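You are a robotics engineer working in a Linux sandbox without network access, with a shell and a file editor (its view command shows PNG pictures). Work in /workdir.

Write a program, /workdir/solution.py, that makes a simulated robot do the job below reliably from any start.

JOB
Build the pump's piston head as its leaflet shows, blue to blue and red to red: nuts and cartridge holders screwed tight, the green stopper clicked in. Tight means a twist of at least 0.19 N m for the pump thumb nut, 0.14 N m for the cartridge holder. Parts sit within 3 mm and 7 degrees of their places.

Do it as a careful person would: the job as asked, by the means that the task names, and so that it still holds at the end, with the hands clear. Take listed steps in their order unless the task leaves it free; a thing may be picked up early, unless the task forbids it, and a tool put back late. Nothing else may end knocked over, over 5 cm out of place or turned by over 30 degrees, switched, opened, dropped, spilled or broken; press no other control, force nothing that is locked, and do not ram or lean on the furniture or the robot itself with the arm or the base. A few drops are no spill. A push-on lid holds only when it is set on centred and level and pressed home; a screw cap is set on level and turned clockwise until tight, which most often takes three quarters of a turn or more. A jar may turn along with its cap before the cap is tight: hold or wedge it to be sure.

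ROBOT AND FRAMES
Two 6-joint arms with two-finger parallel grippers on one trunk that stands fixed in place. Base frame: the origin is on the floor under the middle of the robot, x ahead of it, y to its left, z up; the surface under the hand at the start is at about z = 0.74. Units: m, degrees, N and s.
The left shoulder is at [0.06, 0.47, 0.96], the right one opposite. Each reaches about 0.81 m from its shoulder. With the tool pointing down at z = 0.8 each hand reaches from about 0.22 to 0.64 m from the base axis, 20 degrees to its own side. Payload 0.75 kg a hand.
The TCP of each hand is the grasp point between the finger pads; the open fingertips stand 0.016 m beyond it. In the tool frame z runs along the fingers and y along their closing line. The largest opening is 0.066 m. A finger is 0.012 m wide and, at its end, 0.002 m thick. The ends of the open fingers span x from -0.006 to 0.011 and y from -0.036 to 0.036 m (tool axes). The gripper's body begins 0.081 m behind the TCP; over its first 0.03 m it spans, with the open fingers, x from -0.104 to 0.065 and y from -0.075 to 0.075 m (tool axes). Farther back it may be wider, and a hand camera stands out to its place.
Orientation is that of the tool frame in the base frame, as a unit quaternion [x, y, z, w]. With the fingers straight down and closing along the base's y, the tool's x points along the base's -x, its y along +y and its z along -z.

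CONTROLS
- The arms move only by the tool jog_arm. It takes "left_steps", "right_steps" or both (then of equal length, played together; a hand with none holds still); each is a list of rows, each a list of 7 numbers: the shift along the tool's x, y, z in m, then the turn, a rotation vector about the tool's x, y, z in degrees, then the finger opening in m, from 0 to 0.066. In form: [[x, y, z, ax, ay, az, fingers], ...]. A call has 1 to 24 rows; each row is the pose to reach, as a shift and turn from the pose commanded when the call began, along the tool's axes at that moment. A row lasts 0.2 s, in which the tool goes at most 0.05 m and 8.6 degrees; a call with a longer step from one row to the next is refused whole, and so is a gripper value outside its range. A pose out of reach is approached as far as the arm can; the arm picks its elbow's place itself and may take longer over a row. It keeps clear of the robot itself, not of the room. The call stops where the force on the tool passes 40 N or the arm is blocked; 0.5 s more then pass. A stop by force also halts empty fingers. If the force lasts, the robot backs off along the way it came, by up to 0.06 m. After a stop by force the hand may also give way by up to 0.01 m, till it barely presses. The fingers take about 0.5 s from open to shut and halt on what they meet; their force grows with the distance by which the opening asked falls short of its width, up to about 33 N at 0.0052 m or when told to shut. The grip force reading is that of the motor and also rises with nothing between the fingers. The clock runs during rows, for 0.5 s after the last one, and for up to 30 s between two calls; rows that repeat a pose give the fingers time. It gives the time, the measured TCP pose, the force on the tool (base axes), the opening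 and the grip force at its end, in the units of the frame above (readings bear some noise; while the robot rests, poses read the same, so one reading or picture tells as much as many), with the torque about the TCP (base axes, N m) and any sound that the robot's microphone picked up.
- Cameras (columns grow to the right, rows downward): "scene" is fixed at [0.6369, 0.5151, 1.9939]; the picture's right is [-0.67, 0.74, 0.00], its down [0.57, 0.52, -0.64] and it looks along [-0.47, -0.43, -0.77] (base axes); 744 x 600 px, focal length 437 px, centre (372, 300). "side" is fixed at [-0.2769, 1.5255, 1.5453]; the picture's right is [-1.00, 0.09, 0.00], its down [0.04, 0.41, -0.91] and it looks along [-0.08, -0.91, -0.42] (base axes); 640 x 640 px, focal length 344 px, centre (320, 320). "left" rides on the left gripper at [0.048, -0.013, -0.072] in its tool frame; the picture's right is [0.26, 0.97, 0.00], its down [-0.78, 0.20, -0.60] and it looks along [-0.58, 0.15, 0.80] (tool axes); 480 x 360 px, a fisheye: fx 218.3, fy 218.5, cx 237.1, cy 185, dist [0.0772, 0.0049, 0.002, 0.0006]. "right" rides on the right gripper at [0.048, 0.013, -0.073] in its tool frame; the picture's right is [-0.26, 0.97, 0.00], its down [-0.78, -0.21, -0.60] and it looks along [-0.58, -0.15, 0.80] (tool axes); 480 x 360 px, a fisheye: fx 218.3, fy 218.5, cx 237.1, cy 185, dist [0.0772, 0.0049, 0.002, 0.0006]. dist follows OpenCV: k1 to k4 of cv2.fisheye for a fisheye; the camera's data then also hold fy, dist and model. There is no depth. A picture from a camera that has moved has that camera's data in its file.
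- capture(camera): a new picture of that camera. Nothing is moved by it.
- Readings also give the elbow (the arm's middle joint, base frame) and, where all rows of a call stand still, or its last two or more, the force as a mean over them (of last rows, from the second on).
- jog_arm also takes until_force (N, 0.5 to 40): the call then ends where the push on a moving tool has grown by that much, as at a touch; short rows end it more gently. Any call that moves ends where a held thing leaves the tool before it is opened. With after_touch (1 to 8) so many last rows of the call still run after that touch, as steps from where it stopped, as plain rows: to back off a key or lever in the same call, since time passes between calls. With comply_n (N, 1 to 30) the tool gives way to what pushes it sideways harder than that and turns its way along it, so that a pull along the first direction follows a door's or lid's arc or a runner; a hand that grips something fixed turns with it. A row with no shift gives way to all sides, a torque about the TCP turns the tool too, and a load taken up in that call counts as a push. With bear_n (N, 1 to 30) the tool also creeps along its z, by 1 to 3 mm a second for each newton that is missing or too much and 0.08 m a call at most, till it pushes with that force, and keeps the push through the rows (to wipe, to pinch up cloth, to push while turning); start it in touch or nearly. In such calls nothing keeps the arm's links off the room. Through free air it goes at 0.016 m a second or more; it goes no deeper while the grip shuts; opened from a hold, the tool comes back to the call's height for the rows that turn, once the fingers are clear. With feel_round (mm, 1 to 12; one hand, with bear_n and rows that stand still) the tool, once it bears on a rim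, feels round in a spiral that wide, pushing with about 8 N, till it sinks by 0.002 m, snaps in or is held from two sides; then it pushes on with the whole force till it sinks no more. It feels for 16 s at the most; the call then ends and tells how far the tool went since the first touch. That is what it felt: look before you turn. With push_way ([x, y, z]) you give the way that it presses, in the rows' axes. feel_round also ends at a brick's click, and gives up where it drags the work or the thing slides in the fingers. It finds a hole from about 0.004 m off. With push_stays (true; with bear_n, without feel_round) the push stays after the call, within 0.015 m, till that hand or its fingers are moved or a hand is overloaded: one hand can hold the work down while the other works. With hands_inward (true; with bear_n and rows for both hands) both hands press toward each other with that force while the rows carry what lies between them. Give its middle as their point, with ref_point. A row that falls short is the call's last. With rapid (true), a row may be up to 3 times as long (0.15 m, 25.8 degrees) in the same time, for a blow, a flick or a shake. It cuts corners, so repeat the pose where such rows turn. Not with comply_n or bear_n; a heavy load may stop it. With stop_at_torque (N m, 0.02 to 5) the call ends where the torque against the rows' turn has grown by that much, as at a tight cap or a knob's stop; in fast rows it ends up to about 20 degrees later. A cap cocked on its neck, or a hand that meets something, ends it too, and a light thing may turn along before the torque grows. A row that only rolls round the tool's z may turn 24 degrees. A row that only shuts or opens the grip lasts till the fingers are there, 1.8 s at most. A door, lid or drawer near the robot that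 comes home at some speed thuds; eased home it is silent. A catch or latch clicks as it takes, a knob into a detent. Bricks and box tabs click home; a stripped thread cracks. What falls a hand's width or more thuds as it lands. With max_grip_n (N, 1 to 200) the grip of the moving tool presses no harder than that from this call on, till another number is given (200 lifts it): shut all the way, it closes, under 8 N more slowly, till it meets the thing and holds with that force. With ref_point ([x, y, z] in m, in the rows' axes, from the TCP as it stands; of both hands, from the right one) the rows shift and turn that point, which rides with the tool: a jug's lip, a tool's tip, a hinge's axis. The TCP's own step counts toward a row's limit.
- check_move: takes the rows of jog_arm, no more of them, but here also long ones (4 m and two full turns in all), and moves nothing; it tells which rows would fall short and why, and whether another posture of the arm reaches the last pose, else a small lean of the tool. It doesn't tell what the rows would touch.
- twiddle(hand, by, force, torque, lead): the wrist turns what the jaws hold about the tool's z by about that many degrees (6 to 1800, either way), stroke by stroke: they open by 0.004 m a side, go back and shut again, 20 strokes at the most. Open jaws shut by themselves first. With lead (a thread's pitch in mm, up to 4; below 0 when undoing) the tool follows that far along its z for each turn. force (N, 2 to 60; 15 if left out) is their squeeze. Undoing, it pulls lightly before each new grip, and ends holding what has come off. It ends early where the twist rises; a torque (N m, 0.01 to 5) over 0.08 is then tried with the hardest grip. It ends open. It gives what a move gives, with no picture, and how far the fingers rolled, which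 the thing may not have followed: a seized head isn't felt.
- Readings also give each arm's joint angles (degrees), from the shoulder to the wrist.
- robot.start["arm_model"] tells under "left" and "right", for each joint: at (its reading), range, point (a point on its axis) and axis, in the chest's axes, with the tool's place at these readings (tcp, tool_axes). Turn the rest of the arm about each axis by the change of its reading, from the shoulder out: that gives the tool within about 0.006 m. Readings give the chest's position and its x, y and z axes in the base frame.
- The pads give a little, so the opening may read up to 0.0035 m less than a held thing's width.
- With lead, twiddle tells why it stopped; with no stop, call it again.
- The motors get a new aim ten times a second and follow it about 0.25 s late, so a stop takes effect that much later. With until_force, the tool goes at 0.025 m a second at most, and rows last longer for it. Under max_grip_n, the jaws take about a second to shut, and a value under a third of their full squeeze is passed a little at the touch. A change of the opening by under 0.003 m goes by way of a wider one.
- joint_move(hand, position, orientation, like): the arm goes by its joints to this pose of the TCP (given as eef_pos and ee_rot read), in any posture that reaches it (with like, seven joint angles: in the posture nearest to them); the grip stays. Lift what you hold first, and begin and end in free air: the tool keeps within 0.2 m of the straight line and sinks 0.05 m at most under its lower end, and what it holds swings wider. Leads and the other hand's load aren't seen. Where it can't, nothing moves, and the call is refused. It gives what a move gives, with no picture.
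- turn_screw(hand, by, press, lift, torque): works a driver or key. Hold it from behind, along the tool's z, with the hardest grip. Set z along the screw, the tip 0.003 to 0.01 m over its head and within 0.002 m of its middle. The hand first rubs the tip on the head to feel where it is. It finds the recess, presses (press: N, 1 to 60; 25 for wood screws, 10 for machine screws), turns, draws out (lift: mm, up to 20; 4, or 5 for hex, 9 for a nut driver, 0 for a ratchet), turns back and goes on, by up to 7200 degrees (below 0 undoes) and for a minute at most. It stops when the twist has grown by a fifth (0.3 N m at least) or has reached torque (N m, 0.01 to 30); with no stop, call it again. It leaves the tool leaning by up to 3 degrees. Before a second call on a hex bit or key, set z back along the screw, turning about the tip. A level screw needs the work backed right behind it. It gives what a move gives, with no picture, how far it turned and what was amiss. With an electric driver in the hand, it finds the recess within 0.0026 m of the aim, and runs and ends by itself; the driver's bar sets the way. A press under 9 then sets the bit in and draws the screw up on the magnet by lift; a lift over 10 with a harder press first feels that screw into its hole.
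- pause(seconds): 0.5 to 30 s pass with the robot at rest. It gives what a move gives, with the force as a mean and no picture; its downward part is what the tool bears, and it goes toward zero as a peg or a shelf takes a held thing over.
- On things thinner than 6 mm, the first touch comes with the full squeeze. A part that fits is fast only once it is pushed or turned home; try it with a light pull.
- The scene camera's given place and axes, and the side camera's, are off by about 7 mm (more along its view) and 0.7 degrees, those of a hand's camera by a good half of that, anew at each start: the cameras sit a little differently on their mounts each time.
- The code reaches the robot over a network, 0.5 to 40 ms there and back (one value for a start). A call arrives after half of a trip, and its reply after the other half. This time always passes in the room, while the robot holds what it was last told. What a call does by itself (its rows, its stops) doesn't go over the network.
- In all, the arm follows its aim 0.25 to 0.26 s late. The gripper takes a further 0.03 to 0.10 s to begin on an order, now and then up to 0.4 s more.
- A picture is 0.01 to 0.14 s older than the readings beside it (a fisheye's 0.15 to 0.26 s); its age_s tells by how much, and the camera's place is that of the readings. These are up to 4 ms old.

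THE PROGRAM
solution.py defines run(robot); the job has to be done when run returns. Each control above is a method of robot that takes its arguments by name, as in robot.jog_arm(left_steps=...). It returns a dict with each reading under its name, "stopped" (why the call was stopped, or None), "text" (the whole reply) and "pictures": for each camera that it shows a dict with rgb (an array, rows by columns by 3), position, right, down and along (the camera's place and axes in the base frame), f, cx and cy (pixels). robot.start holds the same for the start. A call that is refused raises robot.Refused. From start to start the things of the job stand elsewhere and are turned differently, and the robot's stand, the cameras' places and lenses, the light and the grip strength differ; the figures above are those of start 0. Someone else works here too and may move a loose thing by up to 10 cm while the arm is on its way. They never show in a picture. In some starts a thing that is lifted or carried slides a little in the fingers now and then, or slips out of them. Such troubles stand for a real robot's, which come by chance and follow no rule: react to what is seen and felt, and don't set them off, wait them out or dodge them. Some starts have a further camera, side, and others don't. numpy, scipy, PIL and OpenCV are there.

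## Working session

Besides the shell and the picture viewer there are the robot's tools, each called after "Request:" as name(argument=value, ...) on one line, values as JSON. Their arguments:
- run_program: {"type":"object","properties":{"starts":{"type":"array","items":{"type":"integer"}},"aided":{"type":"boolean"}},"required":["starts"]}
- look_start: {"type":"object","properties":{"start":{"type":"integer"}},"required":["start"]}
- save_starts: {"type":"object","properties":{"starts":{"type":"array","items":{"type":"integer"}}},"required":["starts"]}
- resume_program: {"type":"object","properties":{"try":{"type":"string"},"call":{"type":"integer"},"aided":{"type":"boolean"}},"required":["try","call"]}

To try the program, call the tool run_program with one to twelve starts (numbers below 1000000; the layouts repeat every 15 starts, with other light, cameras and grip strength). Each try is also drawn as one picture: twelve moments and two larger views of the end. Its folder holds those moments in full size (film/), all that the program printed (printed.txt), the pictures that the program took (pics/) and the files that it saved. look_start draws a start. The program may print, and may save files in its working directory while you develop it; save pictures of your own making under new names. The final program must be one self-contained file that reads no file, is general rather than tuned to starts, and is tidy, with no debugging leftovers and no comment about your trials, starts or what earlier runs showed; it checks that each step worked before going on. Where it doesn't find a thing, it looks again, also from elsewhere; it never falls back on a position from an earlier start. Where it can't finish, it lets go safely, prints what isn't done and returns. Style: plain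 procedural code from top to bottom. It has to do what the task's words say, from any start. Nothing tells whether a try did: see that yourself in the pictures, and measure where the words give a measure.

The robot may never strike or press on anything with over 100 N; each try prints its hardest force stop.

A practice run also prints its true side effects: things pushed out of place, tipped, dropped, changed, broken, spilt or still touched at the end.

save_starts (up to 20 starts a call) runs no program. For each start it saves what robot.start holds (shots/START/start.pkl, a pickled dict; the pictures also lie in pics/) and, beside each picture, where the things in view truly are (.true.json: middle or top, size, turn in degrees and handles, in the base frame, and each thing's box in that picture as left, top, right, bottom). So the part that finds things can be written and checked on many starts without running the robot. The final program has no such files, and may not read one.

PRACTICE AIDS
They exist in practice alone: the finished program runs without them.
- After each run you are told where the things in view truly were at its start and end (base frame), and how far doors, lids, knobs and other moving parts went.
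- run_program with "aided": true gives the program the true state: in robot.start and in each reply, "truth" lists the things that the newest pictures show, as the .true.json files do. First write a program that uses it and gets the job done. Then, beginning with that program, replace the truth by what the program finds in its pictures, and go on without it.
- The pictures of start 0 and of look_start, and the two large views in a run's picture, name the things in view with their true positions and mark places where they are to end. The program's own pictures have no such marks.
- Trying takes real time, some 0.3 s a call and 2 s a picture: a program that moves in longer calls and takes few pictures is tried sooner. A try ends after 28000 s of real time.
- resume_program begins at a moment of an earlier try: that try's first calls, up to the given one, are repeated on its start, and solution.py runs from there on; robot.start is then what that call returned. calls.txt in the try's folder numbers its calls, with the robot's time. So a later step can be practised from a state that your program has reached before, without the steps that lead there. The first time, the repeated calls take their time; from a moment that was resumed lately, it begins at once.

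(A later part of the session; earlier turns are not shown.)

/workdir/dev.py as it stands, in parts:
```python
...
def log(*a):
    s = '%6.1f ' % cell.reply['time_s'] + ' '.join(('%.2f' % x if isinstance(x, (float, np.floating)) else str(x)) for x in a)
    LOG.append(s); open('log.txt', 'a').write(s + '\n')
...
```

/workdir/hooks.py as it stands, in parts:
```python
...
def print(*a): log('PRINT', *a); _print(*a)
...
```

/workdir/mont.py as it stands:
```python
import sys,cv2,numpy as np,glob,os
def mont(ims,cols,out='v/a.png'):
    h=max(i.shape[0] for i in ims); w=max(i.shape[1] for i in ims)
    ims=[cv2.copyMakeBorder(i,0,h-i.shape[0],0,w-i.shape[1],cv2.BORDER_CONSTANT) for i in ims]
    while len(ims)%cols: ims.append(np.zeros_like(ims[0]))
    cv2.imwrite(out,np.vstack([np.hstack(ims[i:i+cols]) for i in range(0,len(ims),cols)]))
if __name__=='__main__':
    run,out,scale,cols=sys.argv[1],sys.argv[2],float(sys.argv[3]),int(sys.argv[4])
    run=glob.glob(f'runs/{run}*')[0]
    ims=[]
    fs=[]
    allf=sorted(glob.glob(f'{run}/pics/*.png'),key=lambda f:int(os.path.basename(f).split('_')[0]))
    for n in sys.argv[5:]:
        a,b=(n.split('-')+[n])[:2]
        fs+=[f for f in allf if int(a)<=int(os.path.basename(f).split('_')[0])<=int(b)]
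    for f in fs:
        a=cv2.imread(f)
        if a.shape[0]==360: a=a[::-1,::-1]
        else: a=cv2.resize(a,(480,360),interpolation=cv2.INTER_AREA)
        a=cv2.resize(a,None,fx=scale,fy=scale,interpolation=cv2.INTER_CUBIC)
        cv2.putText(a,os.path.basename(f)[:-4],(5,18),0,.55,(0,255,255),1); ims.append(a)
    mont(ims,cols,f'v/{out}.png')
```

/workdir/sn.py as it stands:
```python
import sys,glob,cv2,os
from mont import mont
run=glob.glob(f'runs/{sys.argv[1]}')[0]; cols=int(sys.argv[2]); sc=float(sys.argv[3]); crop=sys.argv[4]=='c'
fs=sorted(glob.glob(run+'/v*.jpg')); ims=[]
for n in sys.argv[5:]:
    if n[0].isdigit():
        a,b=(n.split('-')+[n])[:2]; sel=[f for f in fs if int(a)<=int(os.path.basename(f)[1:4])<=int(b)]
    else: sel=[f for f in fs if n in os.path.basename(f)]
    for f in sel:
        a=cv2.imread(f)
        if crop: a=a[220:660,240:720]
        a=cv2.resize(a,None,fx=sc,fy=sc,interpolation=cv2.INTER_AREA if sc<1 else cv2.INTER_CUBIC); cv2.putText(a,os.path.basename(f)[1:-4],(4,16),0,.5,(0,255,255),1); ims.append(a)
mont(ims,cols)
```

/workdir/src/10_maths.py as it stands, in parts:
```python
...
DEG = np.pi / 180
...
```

Request:
run_program(starts=[45,46,47,48,51,52,53,56])

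```text
start 45: the program ran to its end; ended at 884 s after 554 calls; force stops 0; side effects: none; picture: runs/018_start45/film.png
truly, at the start (base frame, m): pump piston middle [0.44, 0.3, 0.78], turned -90.0 degrees; guide bush middle [0.261, 0.045, 0.746], turned -16.0 degrees; wash seal middle [0.455, 0.216, 0.75], turned 18.0 degrees; piston seal middle [0.394, 0.378, 0.744], turned -123.0 degrees; pump piston middle [0.44, 0.25, 0.78], turned -90.0 degrees; guide bush middle [0.265, -0.129, 0.746], turned -71.0 degrees; wash seal middle [0.488, 0.273, 0.75], turned -80.0 degrees; piston seal middle [0.311, 0.186, 0.75], turned 64.0 degrees; wash housing middle [0.54, 0.225, 0.761], turned -90.0 degrees; pump head middle [0.54, -0.225, 0.767], turned -90.0 degrees; inlet check cartridge middle [0.342, -0.278, 0.762], turned -88.0 degrees; outlet check cartridge middle [0.335, -0.313, 0.762], turned 106.0 degrees; pump thumb nut middle [0.398, 0.227, 0.754], turned -95.0 degrees; cartridge holder middle [0.41, -0.06, 0.765], turned 156.0 degrees; pump thumb nut middle [0.405, -0.296, 0.754], turned 26.0 degrees; cartridge holder middle [0.325, -0.232, 0.765], turned -51.0 degrees
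truly, at the end (base frame, m): pump piston middle [0.505, -0.025, 0.808], turned -56.0 degrees; guide bush middle [0.506, 0.025, 0.806], turned 25.0 degrees; wash seal middle [0.506, -0.025, 0.816], turned 0.0 degrees; pump piston middle [0.505, 0.025, 0.808], turned -120.0 degrees; guide bush middle [0.505, -0.025, 0.806], turned -135.0 degrees; wash seal middle [0.506, 0.025, 0.816], turned -131.0 degrees; piston seal middle [0.505, -0.025, 0.83], turned -157.0 degrees; wash housing middle [0.505, 0.0, 0.811], turned -90.0 degrees; pump head middle [0.505, 0.0, 0.847], turned -90.0 degrees; inlet check cartridge middle [0.505, 0.025, 0.866], turned -137.0 degrees; outlet check cartridge middle [0.505, -0.025, 0.866], turned 66.0 degrees; pump thumb nut middle [0.505, 0.063, 0.868], turned -169.0 degrees; cartridge holder middle [0.505, 0.025, 0.879], turned 171.0 degrees; pump thumb nut middle [0.505, -0.063, 0.868], turned 40.0 degrees; cartridge holder middle [0.505, -0.025, 0.879], turned -115.0 degrees; purge stopper middle [0.505, 0.0, 0.882], turned 64.0 degrees
The piston head is built.

start 46: the program ran to its end; ended at 984 s after 611 calls; force stops 0; side effects: none; picture: runs/018_start46/film.png
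truly, at the start (base frame, m): pump piston middle [0.44, 0.3, 0.78], turned -90.0 degrees; guide bush middle [0.358, 0.211, 0.752], turned -160.0 degrees; wash seal middle [0.487, 0.312, 0.75], turned 11.0 degrees; piston seal middle [0.359, 0.139, 0.75], turned 139.0 degrees; pump piston middle [0.44, 0.25, 0.78], turned -90.0 degrees; guide bush middle [0.59, -0.086, 0.752], turned -100.0 degrees; wash seal middle [0.478, 0.199, 0.75], turned 52.0 degrees; piston seal middle [0.368, 0.081, 0.75], turned 46.0 degrees; wash housing middle [0.552, 0.261, 0.761], turned 81.0 degrees; pump head middle [0.54, -0.225, 0.767], turned -90.0 degrees; inlet check cartridge middle [0.462, -0.141, 0.762], turned 63.0 degrees; outlet check cartridge middle [0.322, 0.054, 0.762], turned 21.0 degrees; pump thumb nut middle [0.559, 0.149, 0.754], turned 70.0 degrees; cartridge holder middle [0.273, -0.117, 0.759], turned -117.0 degrees; pump thumb nut middle [0.281, 0.141, 0.748], turned -137.0 degrees; cartridge holder middle [0.406, -0.237, 0.765], turned -13.0 degrees
truly, at the end (base frame, m): pump piston middle [0.506, -0.026, 0.808], turned -61.0 degrees; pump piston middle [0.506, 0.024, 0.808], turned -138.0 degrees; wash housing middle [0.505, -0.001, 0.811], turned 90.0 degrees; pump head middle [0.506, -0.001, 0.847], turned -90.0 degrees; pump thumb nut middle [0.506, 0.062, 0.868], turned 9.0 degrees; cartridge holder middle [0.506, 0.024, 0.879], turned -71.0 degrees; pump thumb nut middle [0.506, -0.064, 0.868], turned -50.0 degrees; cartridge holder middle [0.506, -0.026, 0.879], turned 51.0 degrees; purge stopper middle [0.506, -0.001, 0.882], turned -60.0 degrees
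Looking again, as the thumb nut is not where it was expected.
The piston head is built.

start 47: the program ran to its end; ended at 1030 s after 762 calls; force stops 1, the hardest at 40 N; side effects: none; picture: runs/018_start47/film.png
truly, at the start (base frame, m): pump piston middle [0.49, 0.4, 0.78], turned -90.0 degrees; guide bush middle [0.401, 0.378, 0.752], turned 53.0 degrees; wash seal middle [0.331, 0.289, 0.744], turned 12.0 degrees; piston seal middle [0.308, 0.008, 0.744], turned 41.0 degrees; pump piston middle [0.49, 0.35, 0.78], turned -90.0 degrees; guide bush middle [0.313, 0.24, 0.746], turned -9.0 degrees; wash seal middle [0.639, 0.346, 0.75], turned -137.0 degrees; piston seal middle [0.313, 0.364, 0.744], turned 170.0 degrees; wash housing middle [0.577, 0.336, 0.761], turned 89.0 degrees; pump head middle [0.582, -0.172, 0.767], turned -136.0 degrees; inlet check cartridge middle [0.499, -0.298, 0.756], turned -47.0 degrees; outlet check cartridge middle [0.474, -0.226, 0.762], turned -146.0 degrees; pump thumb nut middle [0.403, 0.314, 0.754], turned 126.0 degrees; cartridge holder middle [0.409, -0.124, 0.765], turned -15.0 degrees; pump thumb nut middle [0.36, -0.008, 0.754], turned 169.0 degrees; cartridge holder middle [0.416, 0.054, 0.765], turned 149.0 degrees
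truly, at the end (base frame, m): pump piston middle [0.537, 0.072, 0.808], turned -124.0 degrees; guide bush middle [0.545, 0.121, 0.806], turned 35.0 degrees; piston seal middle [0.545, 0.121, 0.83], turned 29.0 degrees; pump piston middle [0.545, 0.121, 0.808], turned -66.0 degrees; guide bush middle [0.536, 0.072, 0.806], turned 43.0 degrees; wash seal middle [0.545, 0.121, 0.816], turned 164.0 degrees; wash housing middle [0.541, 0.097, 0.811], turned 81.0 degrees; pump head middle [0.541, 0.097, 0.847], turned -99.0 degrees; inlet check cartridge middle [0.499, -0.298, 0.756], turned -47.0 degrees; outlet check cartridge middle [0.474, -0.226, 0.762], turned -146.0 degrees; pump thumb nut middle [0.53, 0.034, 0.873], turned 106.0 degrees; cartridge holder middle [0.409, -0.124, 0.765], turned -15.0 degrees; pump thumb nut middle [0.551, 0.159, 0.868], turned 175.0 degrees; cartridge holder middle [0.416, 0.054, 0.765], turned 149.0 degrees; purge stopper middle [0.534, -0.049, 0.776], turned 133.0 degrees
Looking again, as the left arm was stopped: stopped in row 5 (left hand): the force on the tool passed its limit at 40 N (the readings are from after the stop); the commanded pose is now the measured one.
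Looking again, as the left arm was stopped: it fell short.
Looking again, as the thumb nut is not where it was expected.
Looking again, as the left hand doesn't hold the thumb nut.
Looking again, as no loose thumb nut is to be seen.
Looking again, as no loose thumb nut is to be seen.
Looking again, as no loose thumb nut is to be seen.
Gave up, as no loose thumb nut is to be seen. Not done: thumb nut, inlet cartridge, outlet cartridge, cartridge holder, cartridge holder, stopper.

start 48: the program ran to its end; ended at 1355 s after 955 calls; force stops 0; side effects: none; picture: runs/018_start48/film.png
truly, at the start (base frame, m): pump piston middle [0.49, 0.35, 0.78], turned -90.0 degrees; guide bush middle [0.425, 0.178, 0.752], turned -14.0 degrees; wash seal middle [0.307, 0.148, 0.744], turned -7.0 degrees; piston seal middle [0.43, 0.276, 0.75], turned -153.0 degrees; pump piston middle [0.49, 0.3, 0.78], turned -90.0 degrees; guide bush middle [0.381, -0.137, 0.752], turned -91.0 degrees; wash seal middle [0.391, 0.46, 0.744], turned -13.0 degrees; piston seal middle [0.412, 0.119, 0.75], turned 165.0 degrees; wash housing middle [0.528, 0.474, 0.755], turned 5.0 degrees; pump head middle [0.589, -0.144, 0.767], turned -105.0 degrees; inlet check cartridge middle [0.397, -0.204, 0.762], turned -146.0 degrees; outlet check cartridge middle [0.447, 0.097, 0.762], turned 126.0 degrees; pump thumb nut middle [0.31, 0.201, 0.748], turned -10.0 degrees; cartridge holder middle [0.444, -0.106, 0.765], turned 149.0 degrees; pump thumb nut middle [0.617, 0.205, 0.754], turned 95.0 degrees; cartridge holder middle [0.445, -0.378, 0.759], turned 144.0 degrees
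truly, at the end (base frame, m): pump piston middle [0.555, 0.024, 0.808], turned -79.0 degrees; pump piston middle [0.555, 0.074, 0.808], turned -98.0 degrees; wash housing middle [0.554, 0.05, 0.811], turned 90.0 degrees; pump head middle [0.555, 0.049, 0.847], turned -90.0 degrees; pump thumb nut middle [0.555, -0.014, 0.868], turned 62.0 degrees; cartridge holder middle [0.555, 0.074, 0.879], turned 171.0 degrees; pump thumb nut middle [0.555, 0.112, 0.868], turned 41.0 degrees; cartridge holder middle [0.555, 0.024, 0.879], turned 79.0 degrees; purge stopper middle [0.651, 0.061, 0.755], turned -78.0 degrees
Looking again, as the right arm was stopped: it fell short.
Looking again, as the stopper is not where it was expected.
Looking again, as the left arm was stopped: stopped in row 1 (left hand): the held thing left the tool; the commanded pose is now the measured one.
Looking again, as no loose stopper is to be seen.
Looking again, as no hand can get the stopper to its place.
Gave up, as no loose stopper is to be seen. Not done: stopper.

start 51: the program ran to its end; ended at 592 s after 436 calls; force stops 1, the hardest at 40 N; side effects: none; picture: runs/018_start51/film.png
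truly, at the start (base frame, m): pump piston middle [0.54, 0.2, 0.78], turned -90.0 degrees; guide bush middle [0.415, 0.04, 0.752], turned 42.0 degrees; wash seal middle [0.546, 0.101, 0.75], turned 148.0 degrees; piston seal middle [0.455, -0.015, 0.75], turned -102.0 degrees; pump piston middle [0.54, 0.15, 0.78], turned -90.0 degrees; guide bush middle [0.521, 0.327, 0.746], turned 159.0 degrees; wash seal middle [0.524, 0.046, 0.75], turned 115.0 degrees; piston seal middle [0.512, -0.102, 0.75], turned -150.0 degrees; wash housing middle [0.64, 0.125, 0.761], turned -90.0 degrees; pump head middle [0.631, -0.31, 0.767], turned -47.0 degrees; inlet check cartridge middle [0.357, -0.036, 0.756], turned 102.0 degrees; outlet check cartridge middle [0.444, -0.183, 0.762], turned -25.0 degrees; pump thumb nut middle [0.429, -0.276, 0.754], turned 153.0 degrees; cartridge holder middle [0.747, -0.365, 0.759], turned 155.0 degrees; pump thumb nut middle [0.413, -0.132, 0.754], turned -113.0 degrees; cartridge holder middle [0.492, -0.301, 0.765], turned 59.0 degrees
truly, at the end (base frame, m): pump piston middle [0.605, -0.075, 0.808], turned -130.0 degrees; guide bush middle [0.605, -0.074, 0.806], turned 61.0 degrees; wash seal middle [0.605, -0.125, 0.816], turned 107.0 degrees; piston seal middle [0.455, -0.015, 0.75], turned -102.0 degrees; pump piston middle [0.605, -0.125, 0.808], turned -154.0 degrees; guide bush middle [0.605, -0.125, 0.806], turned 60.0 degrees; wash seal middle [0.605, -0.075, 0.816], turned 104.0 degrees; piston seal middle [0.512, -0.102, 0.75], turned -150.0 degrees; wash housing middle [0.651, 0.124, 0.761], turned -91.0 degrees; pump head middle [0.631, -0.31, 0.767], turned -47.0 degrees; inlet check cartridge middle [0.357, -0.036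, 0.756], turned 102.0 degrees; outlet check cartridge middle [0.444, -0.183, 0.762], turned -25.0 degrees; pump thumb nut middle [0.429, -0.276, 0.754], turned 153.0 degrees; cartridge holder middle [0.747, -0.365, 0.759], turned 155.0 degrees; pump thumb nut middle [0.413, -0.132, 0.754], turned -113.0 degrees; cartridge holder middle [0.492, -0.301, 0.765], turned 59.0 degrees
Looking again, as the left hand doesn't hold the wash housing.
Looking again, as the left arm was stopped: stopped in row 1 (left hand): the force on the tool passed its limit at 40 N (the readings are from after the stop); the commanded pose is now the measured one.
Looking again, as no hand can get the wash housing to its place.
Looking again, as no hand can get the wash housing to its place.
Looking again, as no hand can get the wash housing to its place.
Gave up, as no hand can get the wash housing to its place. Not done: wash housing, piston seal, piston seal, pump head, thumb nut, thumb nut, inlet cartridge, outlet cartridge, cartridge holder, cartridge holder, stopper.

start 52: the program ran to its end; ended at 1133 s after 766 calls; force stops 0; side effects: none; picture: runs/018_start52/film.png
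truly, at the start (base frame, m): pump piston middle [0.44, 0.3, 0.78], turned -90.0 degrees; guide bush middle [0.335, 0.198, 0.752], turned -161.0 degrees; wash seal middle [0.485, 0.291, 0.75], turned -125.0 degrees; piston seal middle [0.275, -0.125, 0.744], turned 62.0 degrees; pump piston middle [0.44, 0.25, 0.78], turned -90.0 degrees; guide bush middle [0.384, 0.264, 0.752], turned 158.0 degrees; wash seal middle [0.48, 0.16, 0.75], turned 163.0 degrees; piston seal middle [0.326, 0.299, 0.75], turned -83.0 degrees; wash housing middle [0.555, 0.198, 0.761], turned 94.0 degrees; pump head middle [0.512, -0.189, 0.767], turned 113.0 degrees; inlet check cartridge middle [0.384, -0.104, 0.762], turned 170.0 degrees; outlet check cartridge middle [0.281, -0.07, 0.756], turned 121.0 degrees; pump thumb nut middle [0.284, -0.227, 0.751], turned -3.0 degrees; cartridge holder middle [0.313, -0.02, 0.765], turned -113.0 degrees; pump thumb nut middle [0.285, 0.126, 0.75], turned -75.0 degrees; cartridge holder middle [0.366, -0.047, 0.765], turned -21.0 degrees
truly, at the end (base frame, m): pump piston middle [0.505, -0.025, 0.808], turned -62.0 degrees; pump piston middle [0.505, 0.024, 0.808], turned -132.0 degrees; wash housing middle [0.505, 0.0, 0.811], turned 90.0 degrees; pump head middle [0.505, 0.0, 0.847], turned -90.0 degrees; outlet check cartridge middle [0.505, -0.025, 0.866], turned 77.0 degrees; pump thumb nut middle [0.505, -0.063, 0.868], turned -170.0 degrees; cartridge holder middle [0.505, -0.025, 0.879], turned -108.0 degrees; pump thumb nut middle [0.505, 0.063, 0.868], turned -2.0 degrees; cartridge holder middle [0.505, 0.025, 0.879], turned -6.0 degrees; purge stopper middle [0.505, 0.0, 0.882], turned -8.0 degrees
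Looking again, as the left hand doesn't hold the piston seal.
The piston head is built.

start 53: the program ran to its end; ended at 956 s after 613 calls; force stops 0; side effects: none; picture: runs/018_start53/film.png
truly, at the start (base frame, m): pump piston middle [0.44, 0.3, 0.78], turned -90.0 degrees; guide bush middle [0.38, -0.032, 0.752], turned -140.0 degrees; wash seal middle [0.279, 0.075, 0.744], turned 157.0 degrees; piston seal middle [0.317, 0.035, 0.75], turned -170.0 degrees; pump piston middle [0.44, 0.25, 0.78], turned -90.0 degrees; guide bush middle [0.47, -0.132, 0.752], turned -113.0 degrees; wash seal middle [0.351, 0.389, 0.744], turned -62.0 degrees; piston seal middle [0.596, 0.089, 0.75], turned 19.0 degrees; wash housing middle [0.551, 0.248, 0.761], turned -104.0 degrees; pump head middle [0.54, -0.225, 0.767], turned -90.0 degrees; inlet check cartridge middle [0.47, -0.264, 0.762], turned 96.0 degrees; outlet check cartridge middle [0.491, -0.297, 0.762], turned -70.0 degrees; pump thumb nut middle [0.327, -0.081, 0.754], turned 1.0 degrees; cartridge holder middle [0.415, -0.108, 0.765], turned -52.0 degrees; pump thumb nut middle [0.318, -0.262, 0.754], turned 140.0 degrees; cartridge holder middle [0.28, -0.166, 0.759], turned -157.0 degrees
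truly, at the end (base frame, m): wash housing middle [0.505, 0.001, 0.811], turned -90.0 degrees; pump head middle [0.505, 0.001, 0.847], turned -90.0 degrees; pump thumb nut middle [0.505, 0.063, 0.868], turned -3.0 degrees; cartridge holder middle [0.505, 0.026, 0.879], turned -36.0 degrees; pump thumb nut middle [0.506, -0.063, 0.868], turned 160.0 degrees; cartridge holder middle [0.505, -0.024, 0.879], turned -132.0 degrees; purge stopper middle [0.505, 0.001, 0.882], turned -53.0 degrees
Looking again, as the guide bush is not where it was expected.
The piston head is built.

start 56: the program ran to its end; ended at 313 s after 236 calls; force stops 3, the hardest at 40 N; side effects: none; picture: runs/018_start56/film.png
truly, at the start (base frame, m): pump piston middle [0.44, 0.4, 0.78], turned -90.0 degrees; guide bush middle [0.338, 0.084, 0.752], turned -89.0 degrees; wash seal middle [0.404, 0.292, 0.75], turned -79.0 degrees; piston seal middle [0.276, 0.227, 0.744], turned -8.0 degrees; pump piston middle [0.44, 0.35, 0.78], turned -90.0 degrees; guide bush middle [0.383, 0.429, 0.752], turned -151.0 degrees; wash seal middle [0.353, 0.522, 0.744], turned 174.0 degrees; piston seal middle [0.413, 0.206, 0.75], turned -95.0 degrees; wash housing middle [0.54, 0.325, 0.761], turned -90.0 degrees; pump head middle [0.578, -0.114, 0.767], turned 94.0 degrees; inlet check cartridge middle [0.348, -0.033, 0.762], turned -169.0 degrees; outlet check cartridge middle [0.342, -0.115, 0.762], turned 81.0 degrees; pump thumb nut middle [0.395, -0.213, 0.754], turned -85.0 degrees; cartridge holder middle [0.511, -0.121, 0.765], turned 36.0 degrees; pump thumb nut middle [0.322, 0.175, 0.754], turned -1.0 degrees; cartridge holder middle [0.269, 0.137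, 0.759], turned 68.0 degrees
truly, at the end (base frame, m): pump piston middle [0.505, 0.075, 0.808], turned -125.0 degrees; piston seal middle [0.505, 0.075, 0.83], turned -73.0 degrees; pump piston middle [0.505, 0.125, 0.808], turned -143.0 degrees; piston seal middle [0.505, 0.125, 0.83], turned -90.0 degrees; wash housing middle [0.505, 0.101, 0.811], turned -90.0 degrees; pump head middle [0.386, -0.112, 0.767], turned -90.0 degrees; inlet check cartridge middle [0.348, -0.033, 0.762], turned -169.0 degrees; outlet check cartridge middle [0.342, -0.115, 0.762], turned 81.0 degrees; pump thumb nut middle [0.395, -0.213, 0.754], turned -85.0 degrees; cartridge holder middle [0.511, -0.121, 0.765], turned 36.0 degrees; pump thumb nut middle [0.322, 0.175, 0.754], turned -1.0 degrees; cartridge holder middle [0.269, 0.137, 0.759], turned 68.0 degrees; purge stopper middle [0.313, -0.08, 0.776], turned -54.0 degrees
Looking again, as the right arm was stopped: it fell short.
Looking again, as the right arm was stopped: stopped in row 3 (right hand): the force on the tool passed its limit at 40 N (the readings are from after the stop); the commanded pose is now the measured one.
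Looking again, as the right arm was stopped: it fell short.
Looking again, as the right arm was stopped: it fell short.
Looking again, as the right arm was stopped: stopped in row 3 (right hand): the force on the tool passed its limit at 40 N (the readings are from after the stop); the commanded pose is now the measured one.
Gave up, as the right arm was stopped: it fell short. Not done: pump head, thumb nut, thumb nut, inlet cartridge, outlet cartridge, cartridge holder, cartridge holder, stopper.
The hands are not clear yet, as the right arm was stopped: stopped in row 3 (right hand): the force on the tool passed its limit at 40 N (the readings are from after the stop); the commanded pose is now the measured one.
The hands are not clear yet, as the right arm was stopped: it fell short.
```

```bash
cd /workdir; awk 'NR%6==0' /tmp/mem.log | cut -c1-70; grep -h END runs/018*/log.txt; cat > w1.sh <<'E'
for r in runs/$1*; do echo -n "$(basename $r): "; grep WORKED $r/log.txt | sed 's/.*WORKED \(.*\) calls \([0-9]*\) reached \([-0-9.]*\) of \([0-9.]*\).*/\1|\2|\3|\4/' | awk -F'|' '{n=split($1,a," "); printf "%s%s:%d", substr(a[1],1,1),substr(a[n],1,2),$2; if($3<$4-1.5) printf "(%.0f/%.0f)",$3,$4; printf " "}'; echo; done
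E
bash w1.sh 018; grep -h "TIGHT" runs/018*/log.txt | awk '{printf "%s/%s/%s ",$3,$5,$7}'; echo; awk '/FIT cartridge holder/{c++} c==1' runs/018_start45/log.txt | cut -c1-150
```

```text
01:35:22 Mem: 3984 1580 2185 13 446 2404 17 2.00 1.49 0.93 2/168 4827
01:41:22 Mem: 3984 1410 2247 13 559 2574 15 0.59 0.85 0.80 1/163 4881
01:47:22 Mem: 3984 1302 2518 13 396 2681 13 0.07 0.38 0.61 2/158 4934
01:53:23 Mem: 3984 1392 2534 13 290 2591 13 0.17 0.22 0.45 2/156 4977
01:59:23 Mem: 3984 1064 2817 13 336 2919 9 0.04 0.15 0.35 2/148 5040
02:05:23 Mem: 3984 674 3333 13 202 3310 5 0.00 0.04 0.23 2/137 5102
02:11:23 Mem: 3984 348 3667 13 184 3636 2 0.02 0.05 0.16 2/129 5155
 884.1 END real 1534.31 cpu 32.14
 984.1 END real 1800.81 cpu 40.46
1029.8 END real 1484.00 cpu 95.18
1354.8 END real 2252.63 cpu 56.25
 591.6 END real 704.55 cpu 78.51
1133.3 END real 1996.73 cpu 45.17
 956.4 END real 1675.32 cpu 46.93
 313.4 END real 452.42 cpu 30.12
018_start45: ppi:4 ppi:3 gbu:3 gbu:3 wse:3 wse:2 who:5 pse:3 pse:2 phe:4 tnu:3 tnu:2 ica:10 oca:14 cho:2 cho:8 sst:3 
018_start46: ppi:4 ppi:4 gbu:3 gbu:2 wse:3 wse:3 who:6 pse:3 pse:2 phe:4 tnu:4 tnu:9 ica:4 oca:5 cho:4 cho:10 sst:6 
018_start47: ppi:3 ppi:4 gbu:4 gbu:4 wse:2 wse:3 who:6 pse:3 pse:3 phe:4 tnu:3 tnu:3 
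018_start48: ppi:3 ppi:4 gbu:4 gbu:3 wse:3 wse:3 who:6 pse:2 pse:3 phe:6 tnu:3 tnu:2 ica:10(16/18) oca:8 cho:6 cho:14 sst:39(1/8) 
018_start51: ppi:5 ppi:4 gbu:3 gbu:2 wse:3 wse:3 
018_start52: ppi:4 ppi:4 gbu:3 gbu:3 wse:3 wse:8 who:6 pse:3 pse:2 phe:4 tnu:2 tnu:45(2/7) tnu:40(2/7) tnu:40 ica:8(16/18) oca:4 cho:2 cho:9 sst:21 
018_start53: ppi:4 ppi:3 gbu:3 gbu:3 wse:4 wse:3 who:6 pse:3 pse:3 phe:4 tnu:2 tnu:2 ica:5 oca:5 cho:7 cho:6 sst:30 
018_start56: ppi:4 ppi:4 gbu:3 gbu:3 wse:3 wse:4 who:6 pse:3 pse:3 
True/0.47/9 True/0.44/2 True/0.40/2 True/0.40/2 True/0.47/2 True/0.43/2 True/0.40/2 True/0.37/4 True/0.47/6 True/0.47/4 True/0.47/2 True/0.40/2 True/0.40/2 True/0.47/2 True/0.47/10 True/0.40/2 True/0.40/2 True/0.47/3 True/0.47/2 True/0.40/2 True/0.40/2 
 645.4 FIT cartridge holder 0.03
 645.4 TAKE cartridge holder left cost 0.47 direct True from [-94.69 -59.37  -0.25  -0.02   0.02] lean 25 q [-56.  53.  62.  -3.  40.   6.] to [-0. 25
 656.6   see v64 cam 0.68/293 fits 0.68/0.66 0.68/0.66 moved [-0.18  0.19  0.27 -0.07 -0.51  0.  ]
 658.3    glide [-0.77  0.73 -2.34  0.08  0.1   0.05] F [ 0.  -0.4  3.8] w 40.3
 659.6    gripped 32 N [-1.21  0.48 -1.03  0.02  0.1   0.09] F [ 1.6 -0.6  7.5] w 24.8
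 663.4   hold v65 cam 0.76/549 fits 0.61/0.45 0.67/0.48 0.67/0.48 moved [-0.41  0.16  0.53 -0.56 -0.74  0.02] camjump [ 0.4   0.2  -0.32] at [ -0.5   
 664.8    glide [ 1.11  1.49 -2.75  0.3   0.12  0.01] F [-11.6  12.1  -2. ] w 24.8
 664.8   hold v66 cam 0.78/544 fits 0.62/0.48 0.70/0.58 0.70/0.57 moved [-0.43  0.33 -0.12  1.92  3.3  -0.17] camjump [-0.2  -0.16 -0.13] at [  0.43  
 665.9    steer [-0.42  1.17 -4.06  2.06  3.98  0.23] F [-10.8  10.7  -2.5] w 24.8
 666.9    press [ -1.89  25.55 126.15   4.66  -2.41] F [-11.6  10.8  -2.2] w 24.8
 668.0    sink 9 [ -1.95  25.32 119.     4.54  -2.37] F [ 4.  -3.1 14.3] w 24.8
 668.0   WORKED cartridge holder calls 2 reached 17.00 of 17.70 q [-45.  44.  55.   1.  58.  -1.]
 671.3   SEATED cartridge holder v67 cam 0.80/549 fits 0.53/0.51 0.67/0.65 0.67/0.66 0.41/0.41 [-0.57 -0.13  5.24 -0.04 -1.11 -0.  ]
 671.3 STROKES left 45.00 [  20. -110.]
 673.4   SEATED cartridge holder v68 cam 0.73/398 fits 0.40/0.40 0.64/0.64 0.56/0.56 0.34/0.31 [-0.5  -0.07  4.87 -0.73 -1.77 -0.  ]
 674.9    glide [0.08 0.48 0.42 0.14 0.15 0.16] F [ 1.6 -1.3  4.1] w 41.8
 679.9    twist 0.34 tz 0.24 [ -0.13  23.05 140.12] az -111 w 24.8
 686.2    twist 0.37 tz 0.24 [  0.41  23.85 139.88] az -110 w 24.8
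 692.5    twist 0.35 tz 0.22 [  0.67  24.58 137.75] az -110 w 24.8
 698.8    twist 0.36 tz 0.20 [  0.42  24.27 137.58] az -110 w 24.8
 705.1    twist 0.38 tz 0.25 [  0.64  24.49 137.3 ] az -110 w 24.8
 711.8    twist 0.39 tz 0.24 [  0.66  25.28 136.37] az -110 w 24.8
 717.6    twist 0.38 tz 0.23 [  0.47  24.14 137.06] az -111 w 24.8
 720.9    TEXT 460 jog_arm stopped in row 8 (left hand): the torque grew by the amount asked; the commanded pose is now the measured one
 723.9    guess [  0.53  23.69 136.81 -13.57 -37.91] F [ 9.5 -4.6  0.8] w 24.8
 723.9   SNUG
 723.9    twist -0.19 tz -0.11 [  0.53  23.69 136.81] az -110 w 24.8
 725.7    guess [  0.46  23.64 136.81 -13.58 -37.97] F [ 6.9 -4.   0.8] w 37.8
 732.0   SEATED cartridge holder v69 cam 0.74/384 fits 0.60/0.59 0.43/0.43 0.43/0.42 [-0.61 -0.15  0.72 -0.45 -1.74  0.  ]
 733.7    glide [ 0.76  0.58  2.    0.01  0.18 -0.06] F [ 3.1 -2.5  3.9] w 41.8
 734.6    steer [ 1.01 -0.65  2.04 -0.37  0.14 -0.07] F [-4.2  3.   1.6] w 41.8
 737.9    twist 0.59 tz 0.34 [  0.14  21.98 142.01] az 17 w 24.8
 738.7    twist 0.66 tz 0.42 [ -0.53  21.66 141.96] az 13 w 24.8
 738.7   TIGHT True goal 0.40 steps 2
 745.0   SEATED cartridge holder v70 cam 0.78/342 fits 0.59/0.59 0.39/0.38 [-0.49 -0.09  0.67 -0.49 -1.73  0.  ]
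 745.0 STATE 474
```

```bash
cd /workdir; cat > w2.py <<'E'
import sys,glob,re
for r in sorted(glob.glob(f'runs/{sys.argv[1]}*')):
    s=''
    for l in open(r+'/log.txt'):
        w=l.split()
        if 'STROKES' in l: s+='\n'+r[-3:]+' '+name[:4]+' '+w[2][0]+' '+w[3][:2]+': '; k=0
        elif ' FIT ' in l: name=w[2]
        elif ' twist ' in l:
            k+=1
            if k<4 or k>100: s+='%s/%s '%(w[2].replace('0.','.'),w[4].replace('0.','.'))
        elif 'SNUG' in l: s+='(%d)| '%(k%100); k=100
        elif 'TIGHT' in l: s+=w[2]+' '; k=0
    print(s,end='')
E
python3 w2.py 018
```

```text
t45 thum l 20: .19/.08 .20/.08 .20/.10 (16)| -.52/-.46 .49/.42 .40/.34 .37/.32 .33/.27 .09/.03 .20/.14 .30/.25 .47/.43 .61/.57 True 
t45 thum r 25: .19/.18 .20/.20 .16/.16 (16)| -.40/-.40 .59/.54 .60/.56 True 
t45 cart l 45: .34/.24 .37/.24 .35/.22 (7)| -.19/-.11 .59/.34 .66/.42 True 
t45 cart r 40: .25/.21 .28/.22 .23/.18 (9)| -.17/-.14 .53/.41 .41/.30 True 
t46 thum l 30: .27/.04 .35/.15 .28/.07 (16)| -.16/-.14 .60/.51 .53/.43 True 
t46 thum r 30: .17/.12 .18/.09 .14/.09 (16)| -.32/-.28 .71/.62 .73/.64 True 
t46 cart l 35: .36/.17 .32/.14 .37/.15 (10)| -.04/.04 .48/.37 .46/.36 True 
t46 cart r 30: .18/.11 .18/.09 .17/.08 (10)| -.24/-.18 .33/.20 .34/.21 .37/.26 .42/.31 True 
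t47 thum l 25: .22/.12 .23/.13 .20/.11 (13)| -.12/-.11 .45/.36 .38/.29 .32/.23 .32/.22 .40/.32 .60/.52 True 
t47 thum l 40: .21/.15 .21/.18 .15/.16 
t48 thum l 25: .23/.11 .23/.13 .21/.12 (17)| -.38/-.28 -.15/-.18 .35/.24 .45/.37 .58/.50 True 
t48 thum r 45: .15/.03 .33/.18 .34/.21 (24)| -.29/-.28 .64/.48 .67/.54 True 
t48 cart l 35: .26/.15 .29/.18 .27/.17 (9)| -.18/-.15 .48/.34 .52/.40 True 
t48 cart l 35: .27/.18 .18/.09 .22/.13 (13)| -.28/-.27 .47/.36 .62/.51 True 
t52 thum l 25: .25/.08 .31/.10 .30/.08 (16)| -.16/-.14 .44/.31 .49/.37 True 
t52 thum r 30: .20/.12 .22/.15 .20/.13 (16)| -.16/-.12 .43/.37 .42/.36 .32/.26 .35/.29 .25/.20 .24/.18 -.12/-.15 .21/.15 .48/.43 .45/.41 True 
t52 cart l 45: .36/.17 .35/.16 .39/.19 (8)| -.11/-.10 .48/.30 .44/.28 True 
t52 cart r 30: .25/.19 .21/.13 .20/.11 (9)| .12/.07 .46/.35 .42/.32 True 
t53 thum l 30: .26/.14 .22/.13 .27/.17 (15)| -.32/-.30 .16/.07 .45/.36 .49/.39 True 
t53 thum r 35: .21/.08 .29/.11 .20/.10 (15)| -.39/-.36 .58/.44 .50/.38 True 
t53 cart l 40: .36/.22 .36/.16 .30/.12 (8)| -.11/-.08 .61/.45 .64/.47 True 
t53 cart r 30: .21/.11 .22/.10 .24/.10 (9)| .02/.02 .52/.42 .44/.36 True 
```

```bash
cd /workdir; awk '/FIT pump head/{c++} c==1' runs/018_start56/log.txt | cut -c1-200 | head -34; echo; awk '/FIT wash housing/{c++} c==1' runs/018_start51/log.txt | cut -c1-200 | head -24
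```

```text
 262.6 FIT pump head 0.00
 262.6 TAKE pump head right cost 9.09 direct False from [  72.65 -213.94    0.46   -0.06    0.13] lean 30 q [ 25.  64.  43.  31.  65. -80.] to [-132.  -22.]
 274.7   see v37 cam 0.75/262 fits 0.79/0.77 0.79/0.77 moved [-0.43  0.64 -0.97  0.39  0.12  0.05]
 276.4    glide [ 1.46  0.48  1.82  0.14 -0.58  0.18] F [-5.9 -4.2  3.4] w 66.0
 277.4    steer [ 0.24  0.09 -0.41  0.06 -0.22 -0.06] F [-6.6 -2.8  2.3] w 66.0
 278.7    gripped 33 N [ 0.1   0.06 -0.49  0.05 -0.18 -0.03] F [-3.4 -1.7  3.9] w 49.6
 279.9    guess [  64.17 -218.93   20.97   -4.27   27.33] F [ 15.9   7.1 -15.1] w 49.6
 279.9 PRINT Looking again, as the right arm was stopped: it fell short.
 279.9    TEXT 215 jog_arm stops so far: 1, the hardest at 40 N
 279.9    TEXT 215 jog_arm stopped in row 3 (right hand): the force on the tool passed its limit at 40 N (the readings are from after the stop); the commanded pose is now the measured one
 281.0    guess [  62.1  -221.69   21.89   -4.9    26.67] F [ 7.6  2.8 -1.9] w 49.6
 281.0 PRINT Looking again, as the right arm was stopped: stopped in row 3 (right hand): the force on the tool passed its limit at 40 N (the readings are from after the stop); the commanded pose is no
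 281.0    TEXT 216 jog_arm stops so far: 1, the hardest at 40 N
 282.2    guess [  59.29 -223.06   30.85   -5.84   26.15] F [ 1.2  1.3 -8.9] w 49.6
 282.2 PRINT Looking again, as the right arm was stopped: it fell short.
 282.2    TEXT 217 jog_arm stops so far: 1, the hardest at 40 N
 283.3    guess [  57.62 -224.73   39.68   -6.6    25.56] F [ 25.7  12.4 -15.7] w 49.6
 283.3 PRINT Looking again, as the right arm was stopped: it fell short.
 283.3    TEXT 218 jog_arm stops so far: 2, the hardest at 40 N
 283.3    TEXT 218 jog_arm stopped in row 3 (right hand): the force on the tool passed its limit at 40 N (the readings are from after the stop); the commanded pose is now the measured one
 284.3    guess [  57.96 -225.59   43.36   -6.69   25.33] F [ 2.7  0.6 -1. ] w 49.6
 284.3 PRINT Looking again, as the right arm was stopped: stopped in row 3 (right hand): the force on the tool passed its limit at 40 N (the readings are from after the stop); the commanded pose is no
 284.3    TEXT 219 jog_arm stops so far: 2, the hardest at 40 N
 285.4    guess [  55.11 -227.26   47.95   -7.39   24.87] F [ 1.9  0.6 -8.8] w 49.6
 285.4 PRINT Gave up, as the right arm was stopped: it fell short. Not done: pump head, thumb nut, thumb nut, inlet cartridge, outlet cartridge, cartridge holder, cartridge holder, stopper.
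 285.4    TEXT 220 jog_arm stops so far: 2, the hardest at 40 N
 286.6    TEXT 221 jog_arm stops so far: 3, the hardest at 40 N
 286.6    TEXT 221 jog_arm stopped in row 3 (right hand): the force on the tool passed its limit at 40 N (the readings are from after the stop); the commanded pose is now the measured one
 288.8    guess [  38.02 -238.39   60.65  -12.18   21.85] F [-0.8 -0.2 -2.7] w 49.6
 288.8 PRINT The hands are not clear yet, as the right arm was stopped: stopped in row 3 (right hand): the force on the tool passed its limit at 40 N (the readings are from after the stop); the comman
 288.8    TEXT 222 jog_arm stops so far: 3, the hardest at 40 N
 290.0    guess [  36.44 -239.78   70.13  -12.38   21.51] F [17.7  8.3 -7. ] w 49.6
 290.0 PRINT The hands are not clear yet, as the right arm was stopped: it fell short.
 290.0    TEXT 223 jog_arm stops so far: 3, the hardest at 40 N

 289.7 FIT wash housing 0.00
 289.7 TAKE wash housing left cost 22.67 direct False from [ 34.77 225.19   0.8   -0.5   -0.22] lean 46 q [-21.  63.  53. -54.  43.  98.] to [-96. 120.]
 299.6   see v41 cam 0.57/96 fits 0.39/0.39 0.76/0.74 moved [-6.34 17.46  2.48  0.43 -0.15  1.98]
 301.4    glide [ 0.71 -0.13 -1.09  0.01 -0.52 -0.1 ] F [ 3.4 -0.1  1.6] w 65.8
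 303.3    gripped 24 N [ 0.69  0.09 -0.18  0.02 -0.48 -0.06] F [ 1.9 -0.6  5.2] w 54.0
 303.3 PRINT Looking again, as the left hand doesn't hold the wash housing.
 348.9   GUIDE wash housing 6 0.35 0.24 [ 0.08  0.06 50.03 -0.11  0.1 ]
 348.9 STOCK missing [] pump head 0.71 [  26 -210    0    0    0]; wash housing 0.76 [ 35 225   1   0   0]; stopper 0.77 [ -97 -399   -6    0    0]; inlet cartridge 0.68 [-248   64   -6    0    0]; ou
 348.9 TAKE wash housing left cost 22.95 direct False from [ 35.44 225.18   0.89  -0.46  -0.23] lean 41 q [-22.  63.  50. -44.  43.  90.] to [-96. 120.]
 366.8   see v42 cam 0.61/125 fits 0.36/0.36 0.48/0.48 moved [-3.51  1.75  0.2  -0.1  -0.53  1.57]
 368.4    glide [ 6.19 -2.46 20.04 -1.49 -0.94  0.82] F [ 1.8  3.2 18.1] w 65.0
 369.4    steer [ 5.86 -3.02 21.88 -1.58 -1.17  0.33] F [-10.3   4.5  16. ] w 64.3
 370.3    steer [ 5.59 -3.35 21.84 -1.61 -1.01 -0.13] F [-15.7   6.4  16.6] w 63.9
 371.2    steer [ 5.65 -2.82 21.41 -1.73 -0.26  0.6 ] F [-14.2   6.3  15.7] w 63.7
 371.2    TEXT 272 jog_arm stops so far: 1, the hardest at 40 N
 371.2    TEXT 272 jog_arm stopped in row 1 (left hand): the force on the tool passed its limit at 40 N (the readings are from after the stop); the commanded pose is now the measured one
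 372.0    guess [ 36.31 225.5   34.94  16.52 -36.  ] F [-11.    4.1   0. ] w 53.6
 372.0    gripped 0 N [ 4.64 -1.41 18.85 -1.46  0.32  0.7 ] F [-11.    4.1   0. ] w 53.6
 372.0 PRINT Looking again, as the left arm was stopped: stopped in row 1 (left hand): the force on the tool passed its limit at 40 N (the readings are from after the stop); the commanded pose is now 
 372.0    TEXT 273 jog_arm stops so far: 1, the hardest at 40 N
 373.1    TEXT 274 jog_arm stops so far: 1, the hardest at 40 N
 374.2    TEXT 275 jog_arm stops so far: 1, the hardest at 40 N
 378.1    TEXT 276 joint_move stops so far: 1, the hardest at 40 N
 378.9    TEXT 277 jog_arm stops so far: 1, the hardest at 40 N
```

View /workdir/runs/018_start56/film.png

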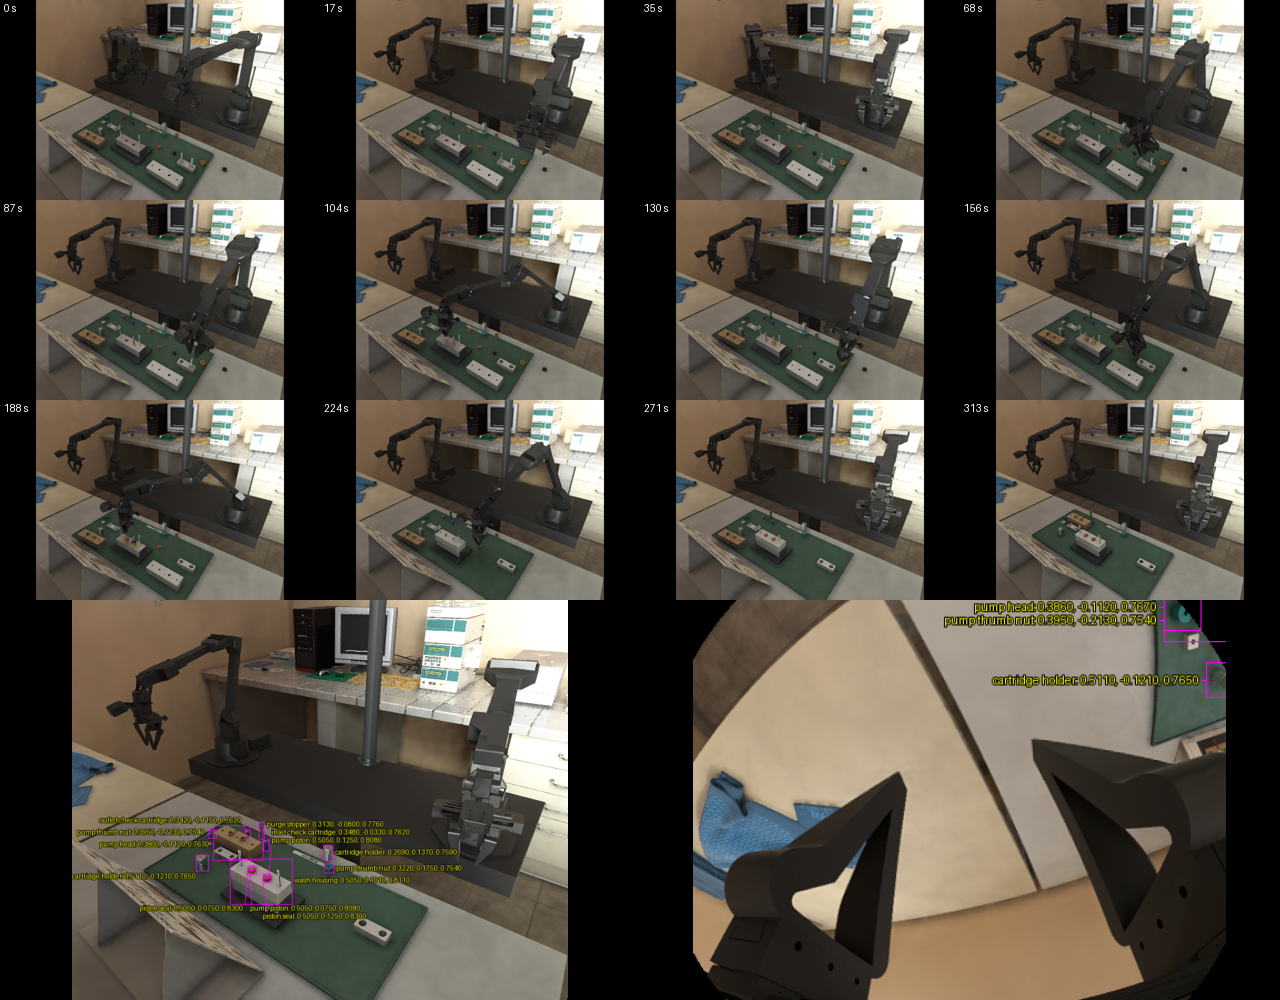

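```bash
cd /workdir; for r in 45 46 47 48 52 53; do grep -A9 "TAKE pump head\|TAKE wash housing" runs/018_start$r/log.txt | grep "TAKE\|hold\|glide.*w 49" | sed 's/cam .* at/at/; s/from.*lean/lean/' | cut -c8-110 | paste -sd' ' | sed 's/TAKE/\nTAKE/g; s/  */ /g'; done; python3 - <<'E'
from off import *
for n in (45,46,47,48,51,52,53,56):
    f=sorted(glob.glob(f'runs/018_start{n}/state_*.pkl'),key=lambda f:int(f.split('_')[-1][:-4]))[-1]; d=pickle.load(open(f,'rb'))
    print(n,*[(a.lags/DEG)[:,:3].ravel() for a in d['arms'].values()])
E
python3 sn.py 018_start51 2 0.66 f 41 42
```

```text
TAKE wash housing left cost 2.16 direct True lean 35 q [-15. 46. 82. -45. 51. 105.] to [0. 0.] hold v26 at [ -0.94 0.82 141.25 0.39 -0.64] glide [-0.41 -0.45 -2.61 0.12 0.18 -0.15] F [ 15.8 -13. -2.8] w 49.6 hold v27 at [ -0.5 -0.21 130.34 0.25 -0.19] 
TAKE pump head right cost 2.10 direct True lean 35 q [ 15. 46. 81. 45. 52. -104.] to [0. 0.] hold v38 at [ -2.24 -1.42 138.93 0.69 0.7 ] glide [-2.37 -1.29 -7.18 -0.73 0.61 0.46] F [-0.2 -0.1 0.5] w 49.6 hold v39 at [ -2.55 -1.57 125.7 0.22 0.81]

TAKE wash housing left cost 2.42 direct True lean 35 q [-10. 50. 73. -40. 62. 110.] to [0. 0.] hold v26 at [ -0.67 2.87 143.81 -0.48 -0.14] glide [-1.01 1.99 -6.01 0.76 0.6 -0.45] F [-16.1 13.2 -4.4] w 49.7 hold v27 at [ -1.28 2.11 126.94 0.51 -0.78] 
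TAKE pump head right cost 1.92 direct True lean 35 q [ 15. 46. 81. 45. 52. -104.] to [0. 0.] hold v38 at [ -0.07 -1.89 139.04 -0.12 0.56] glide [-0.23 -0.47 -7.63 -0.53 0.39 -0.12] F [5.7 3.9 1.9] w 49.7 hold v39 at [ -0.27 -0.01 125.57 0.51 0.19]

TAKE wash housing left cost 2.22 direct True lean 35 q [ -2. 51. 73. -40. 62. 111.] to [0. 0.] hold v26 at [ -0.77 1.65 140.78 0.94 -0.7 ] glide [-0.68 0.83 -5.94 0.35 0.4 -0.45] F [ 17.7 -10.1 -2.6] w 49.6 hold v27 at [ -0.75 0.76 127.05 0.39 -0.39] 
TAKE pump head right cost 9.51 direct False lean 15 q [ 28. 53. 60. 4. 52. -17.] to [-120. -118.] hold v38 at [-122.77 -118.61 17.12 0.04 0.01] glide [-1.56 -1.83 -3.04 -0.36 0.22 0.35] F [-6.8 -7. 0.3] w 49.6 hold v39 at [-121.94 -119.61 2.65 0.17 0.28] 
TAKE pump head left cost 3.23 direct True lean 35 q [-41. 64. 44. -37. 68. 92.] to [0. 0.] 
TAKE pump head left cost 2.67 direct True lean 30 q [-43. 64. 42. -31. 69. 88.] to [0. 0.]

TAKE wash housing left cost 8.00 direct True lean -30 q [ 3. 63. 48. -6. 99. -3.] to [0. 0.] hold v26 at [ -4.81 0.08 140.2 -0. -0.57] hold v27 at [ -1.34 1.6 126.71 0.56 -0.24] 
TAKE pump head right cost 6.94 direct True lean 60 q [ 18. 54. 82. 93. 43. -130.] to [0. 0.] hold v38 at [ 0.26 1.27 138.43 -1.48 0.67] glide [-1.16 -0.5 -5.92 -0.5 0.09 0.17] F [-18.1 -10.7 -1.4] w 49.9 hold v39 at [ -1.46 -0.85 127.34 -0.5 0.21]

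TAKE wash housing left cost 2.21 direct True lean 35 q [-17. 49. 76. -44. 50. 98.] to [0. 0.] hold v26 at [ -1.61 0.48 139.5 0.36 -0.37] glide [-1.02 0.55 -3.59 0.42 0.36 -0.38] F [ 4.3 -4.5 1.4] w 49.7 hold v27 at [ -1.02 0.29 129.55 0.38 -0.24] 
TAKE pump head right cost 3.75 direct True lean 30 q [ 43. 58. 56. -29. 79. 119.] to [0. 0.] hold v39 at [ -0.28 -0.56 142.96 -0.08 0.35] glide [-0.72 -1.1 -6.3 -0.75 0.11 0.15] F [1.3 2.1 0.4] w 49.7 hold v40 at [ -1.01 -1.2 126.3 0.07 0.69]

TAKE wash housing left cost 2.01 direct True lean 30 q [-13. 51. 70. -34. 64. 108.] to [0. 0.] hold v27 at [ 1.17 2.21 140.18 0.38 -0.84] glide [-0.12 1.11 -6.25 0.86 0.23 0.1 ] F [ 18.2 -15.3 -1.5] w 49.6 hold v28 at [ -0.55 1.4 126.04 0.09 -0.7 ] 
TAKE pump head right cost 1.86 direct True lean 35 q [ 14. 46. 82. 45. 52. -104.] to [0. 0.] hold v39 at [ -1.23 -1.04 137.72 -0.32 0.46] glide [-0.08 -1.93 -5.65 -0.62 0.09 0.28] F [0.8 0.9 0.5] w 49.6 hold v40 at [ -0.3 -2.07 127.33 0.08 0.62]
45 [-0.03  0.16  0.05 -0.08  0.19 -0.02] [ 0.01  0.08 -0.01  0.1   0.13 -0.01]
46 [-0.01 -0.05  0.01 -0.05 -0.16  0.2 ] [-0.01 -0.21  0.12  0.04  0.09  0.3 ]
47 [-0.07  0.04 -0.15 -0.02  0.05  0.04] [-0.03  0.39 -0.23  0.02  0.4   0.03]
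48 [-0.01 -0.18  0.22  0.01  0.1   0.13] [-0.07  0.01  0.04 -0.03  0.06  0.09]
51 [-0.03 -0.05  0.14  0.02  0.08 -0.01] [-0.06 -0.03 -0.05  0.05  0.16 -0.04]
52 [-0.2   0.16 -0.14 -0.02  0.21 -0.07] [ 0.   -0.04  0.03 -0.01  0.29 -0.05]
53 [-0.1   0.11 -0.33  0.09  0.16  0.06] [ 0.06  0.1  -0.2   0.11  0.14  0.08]
56 [-0.08  0.05 -0.3   0.1   0.2   0.09] [ 0.09  0.02  0.03  0.09 -0.04  0.08]
```

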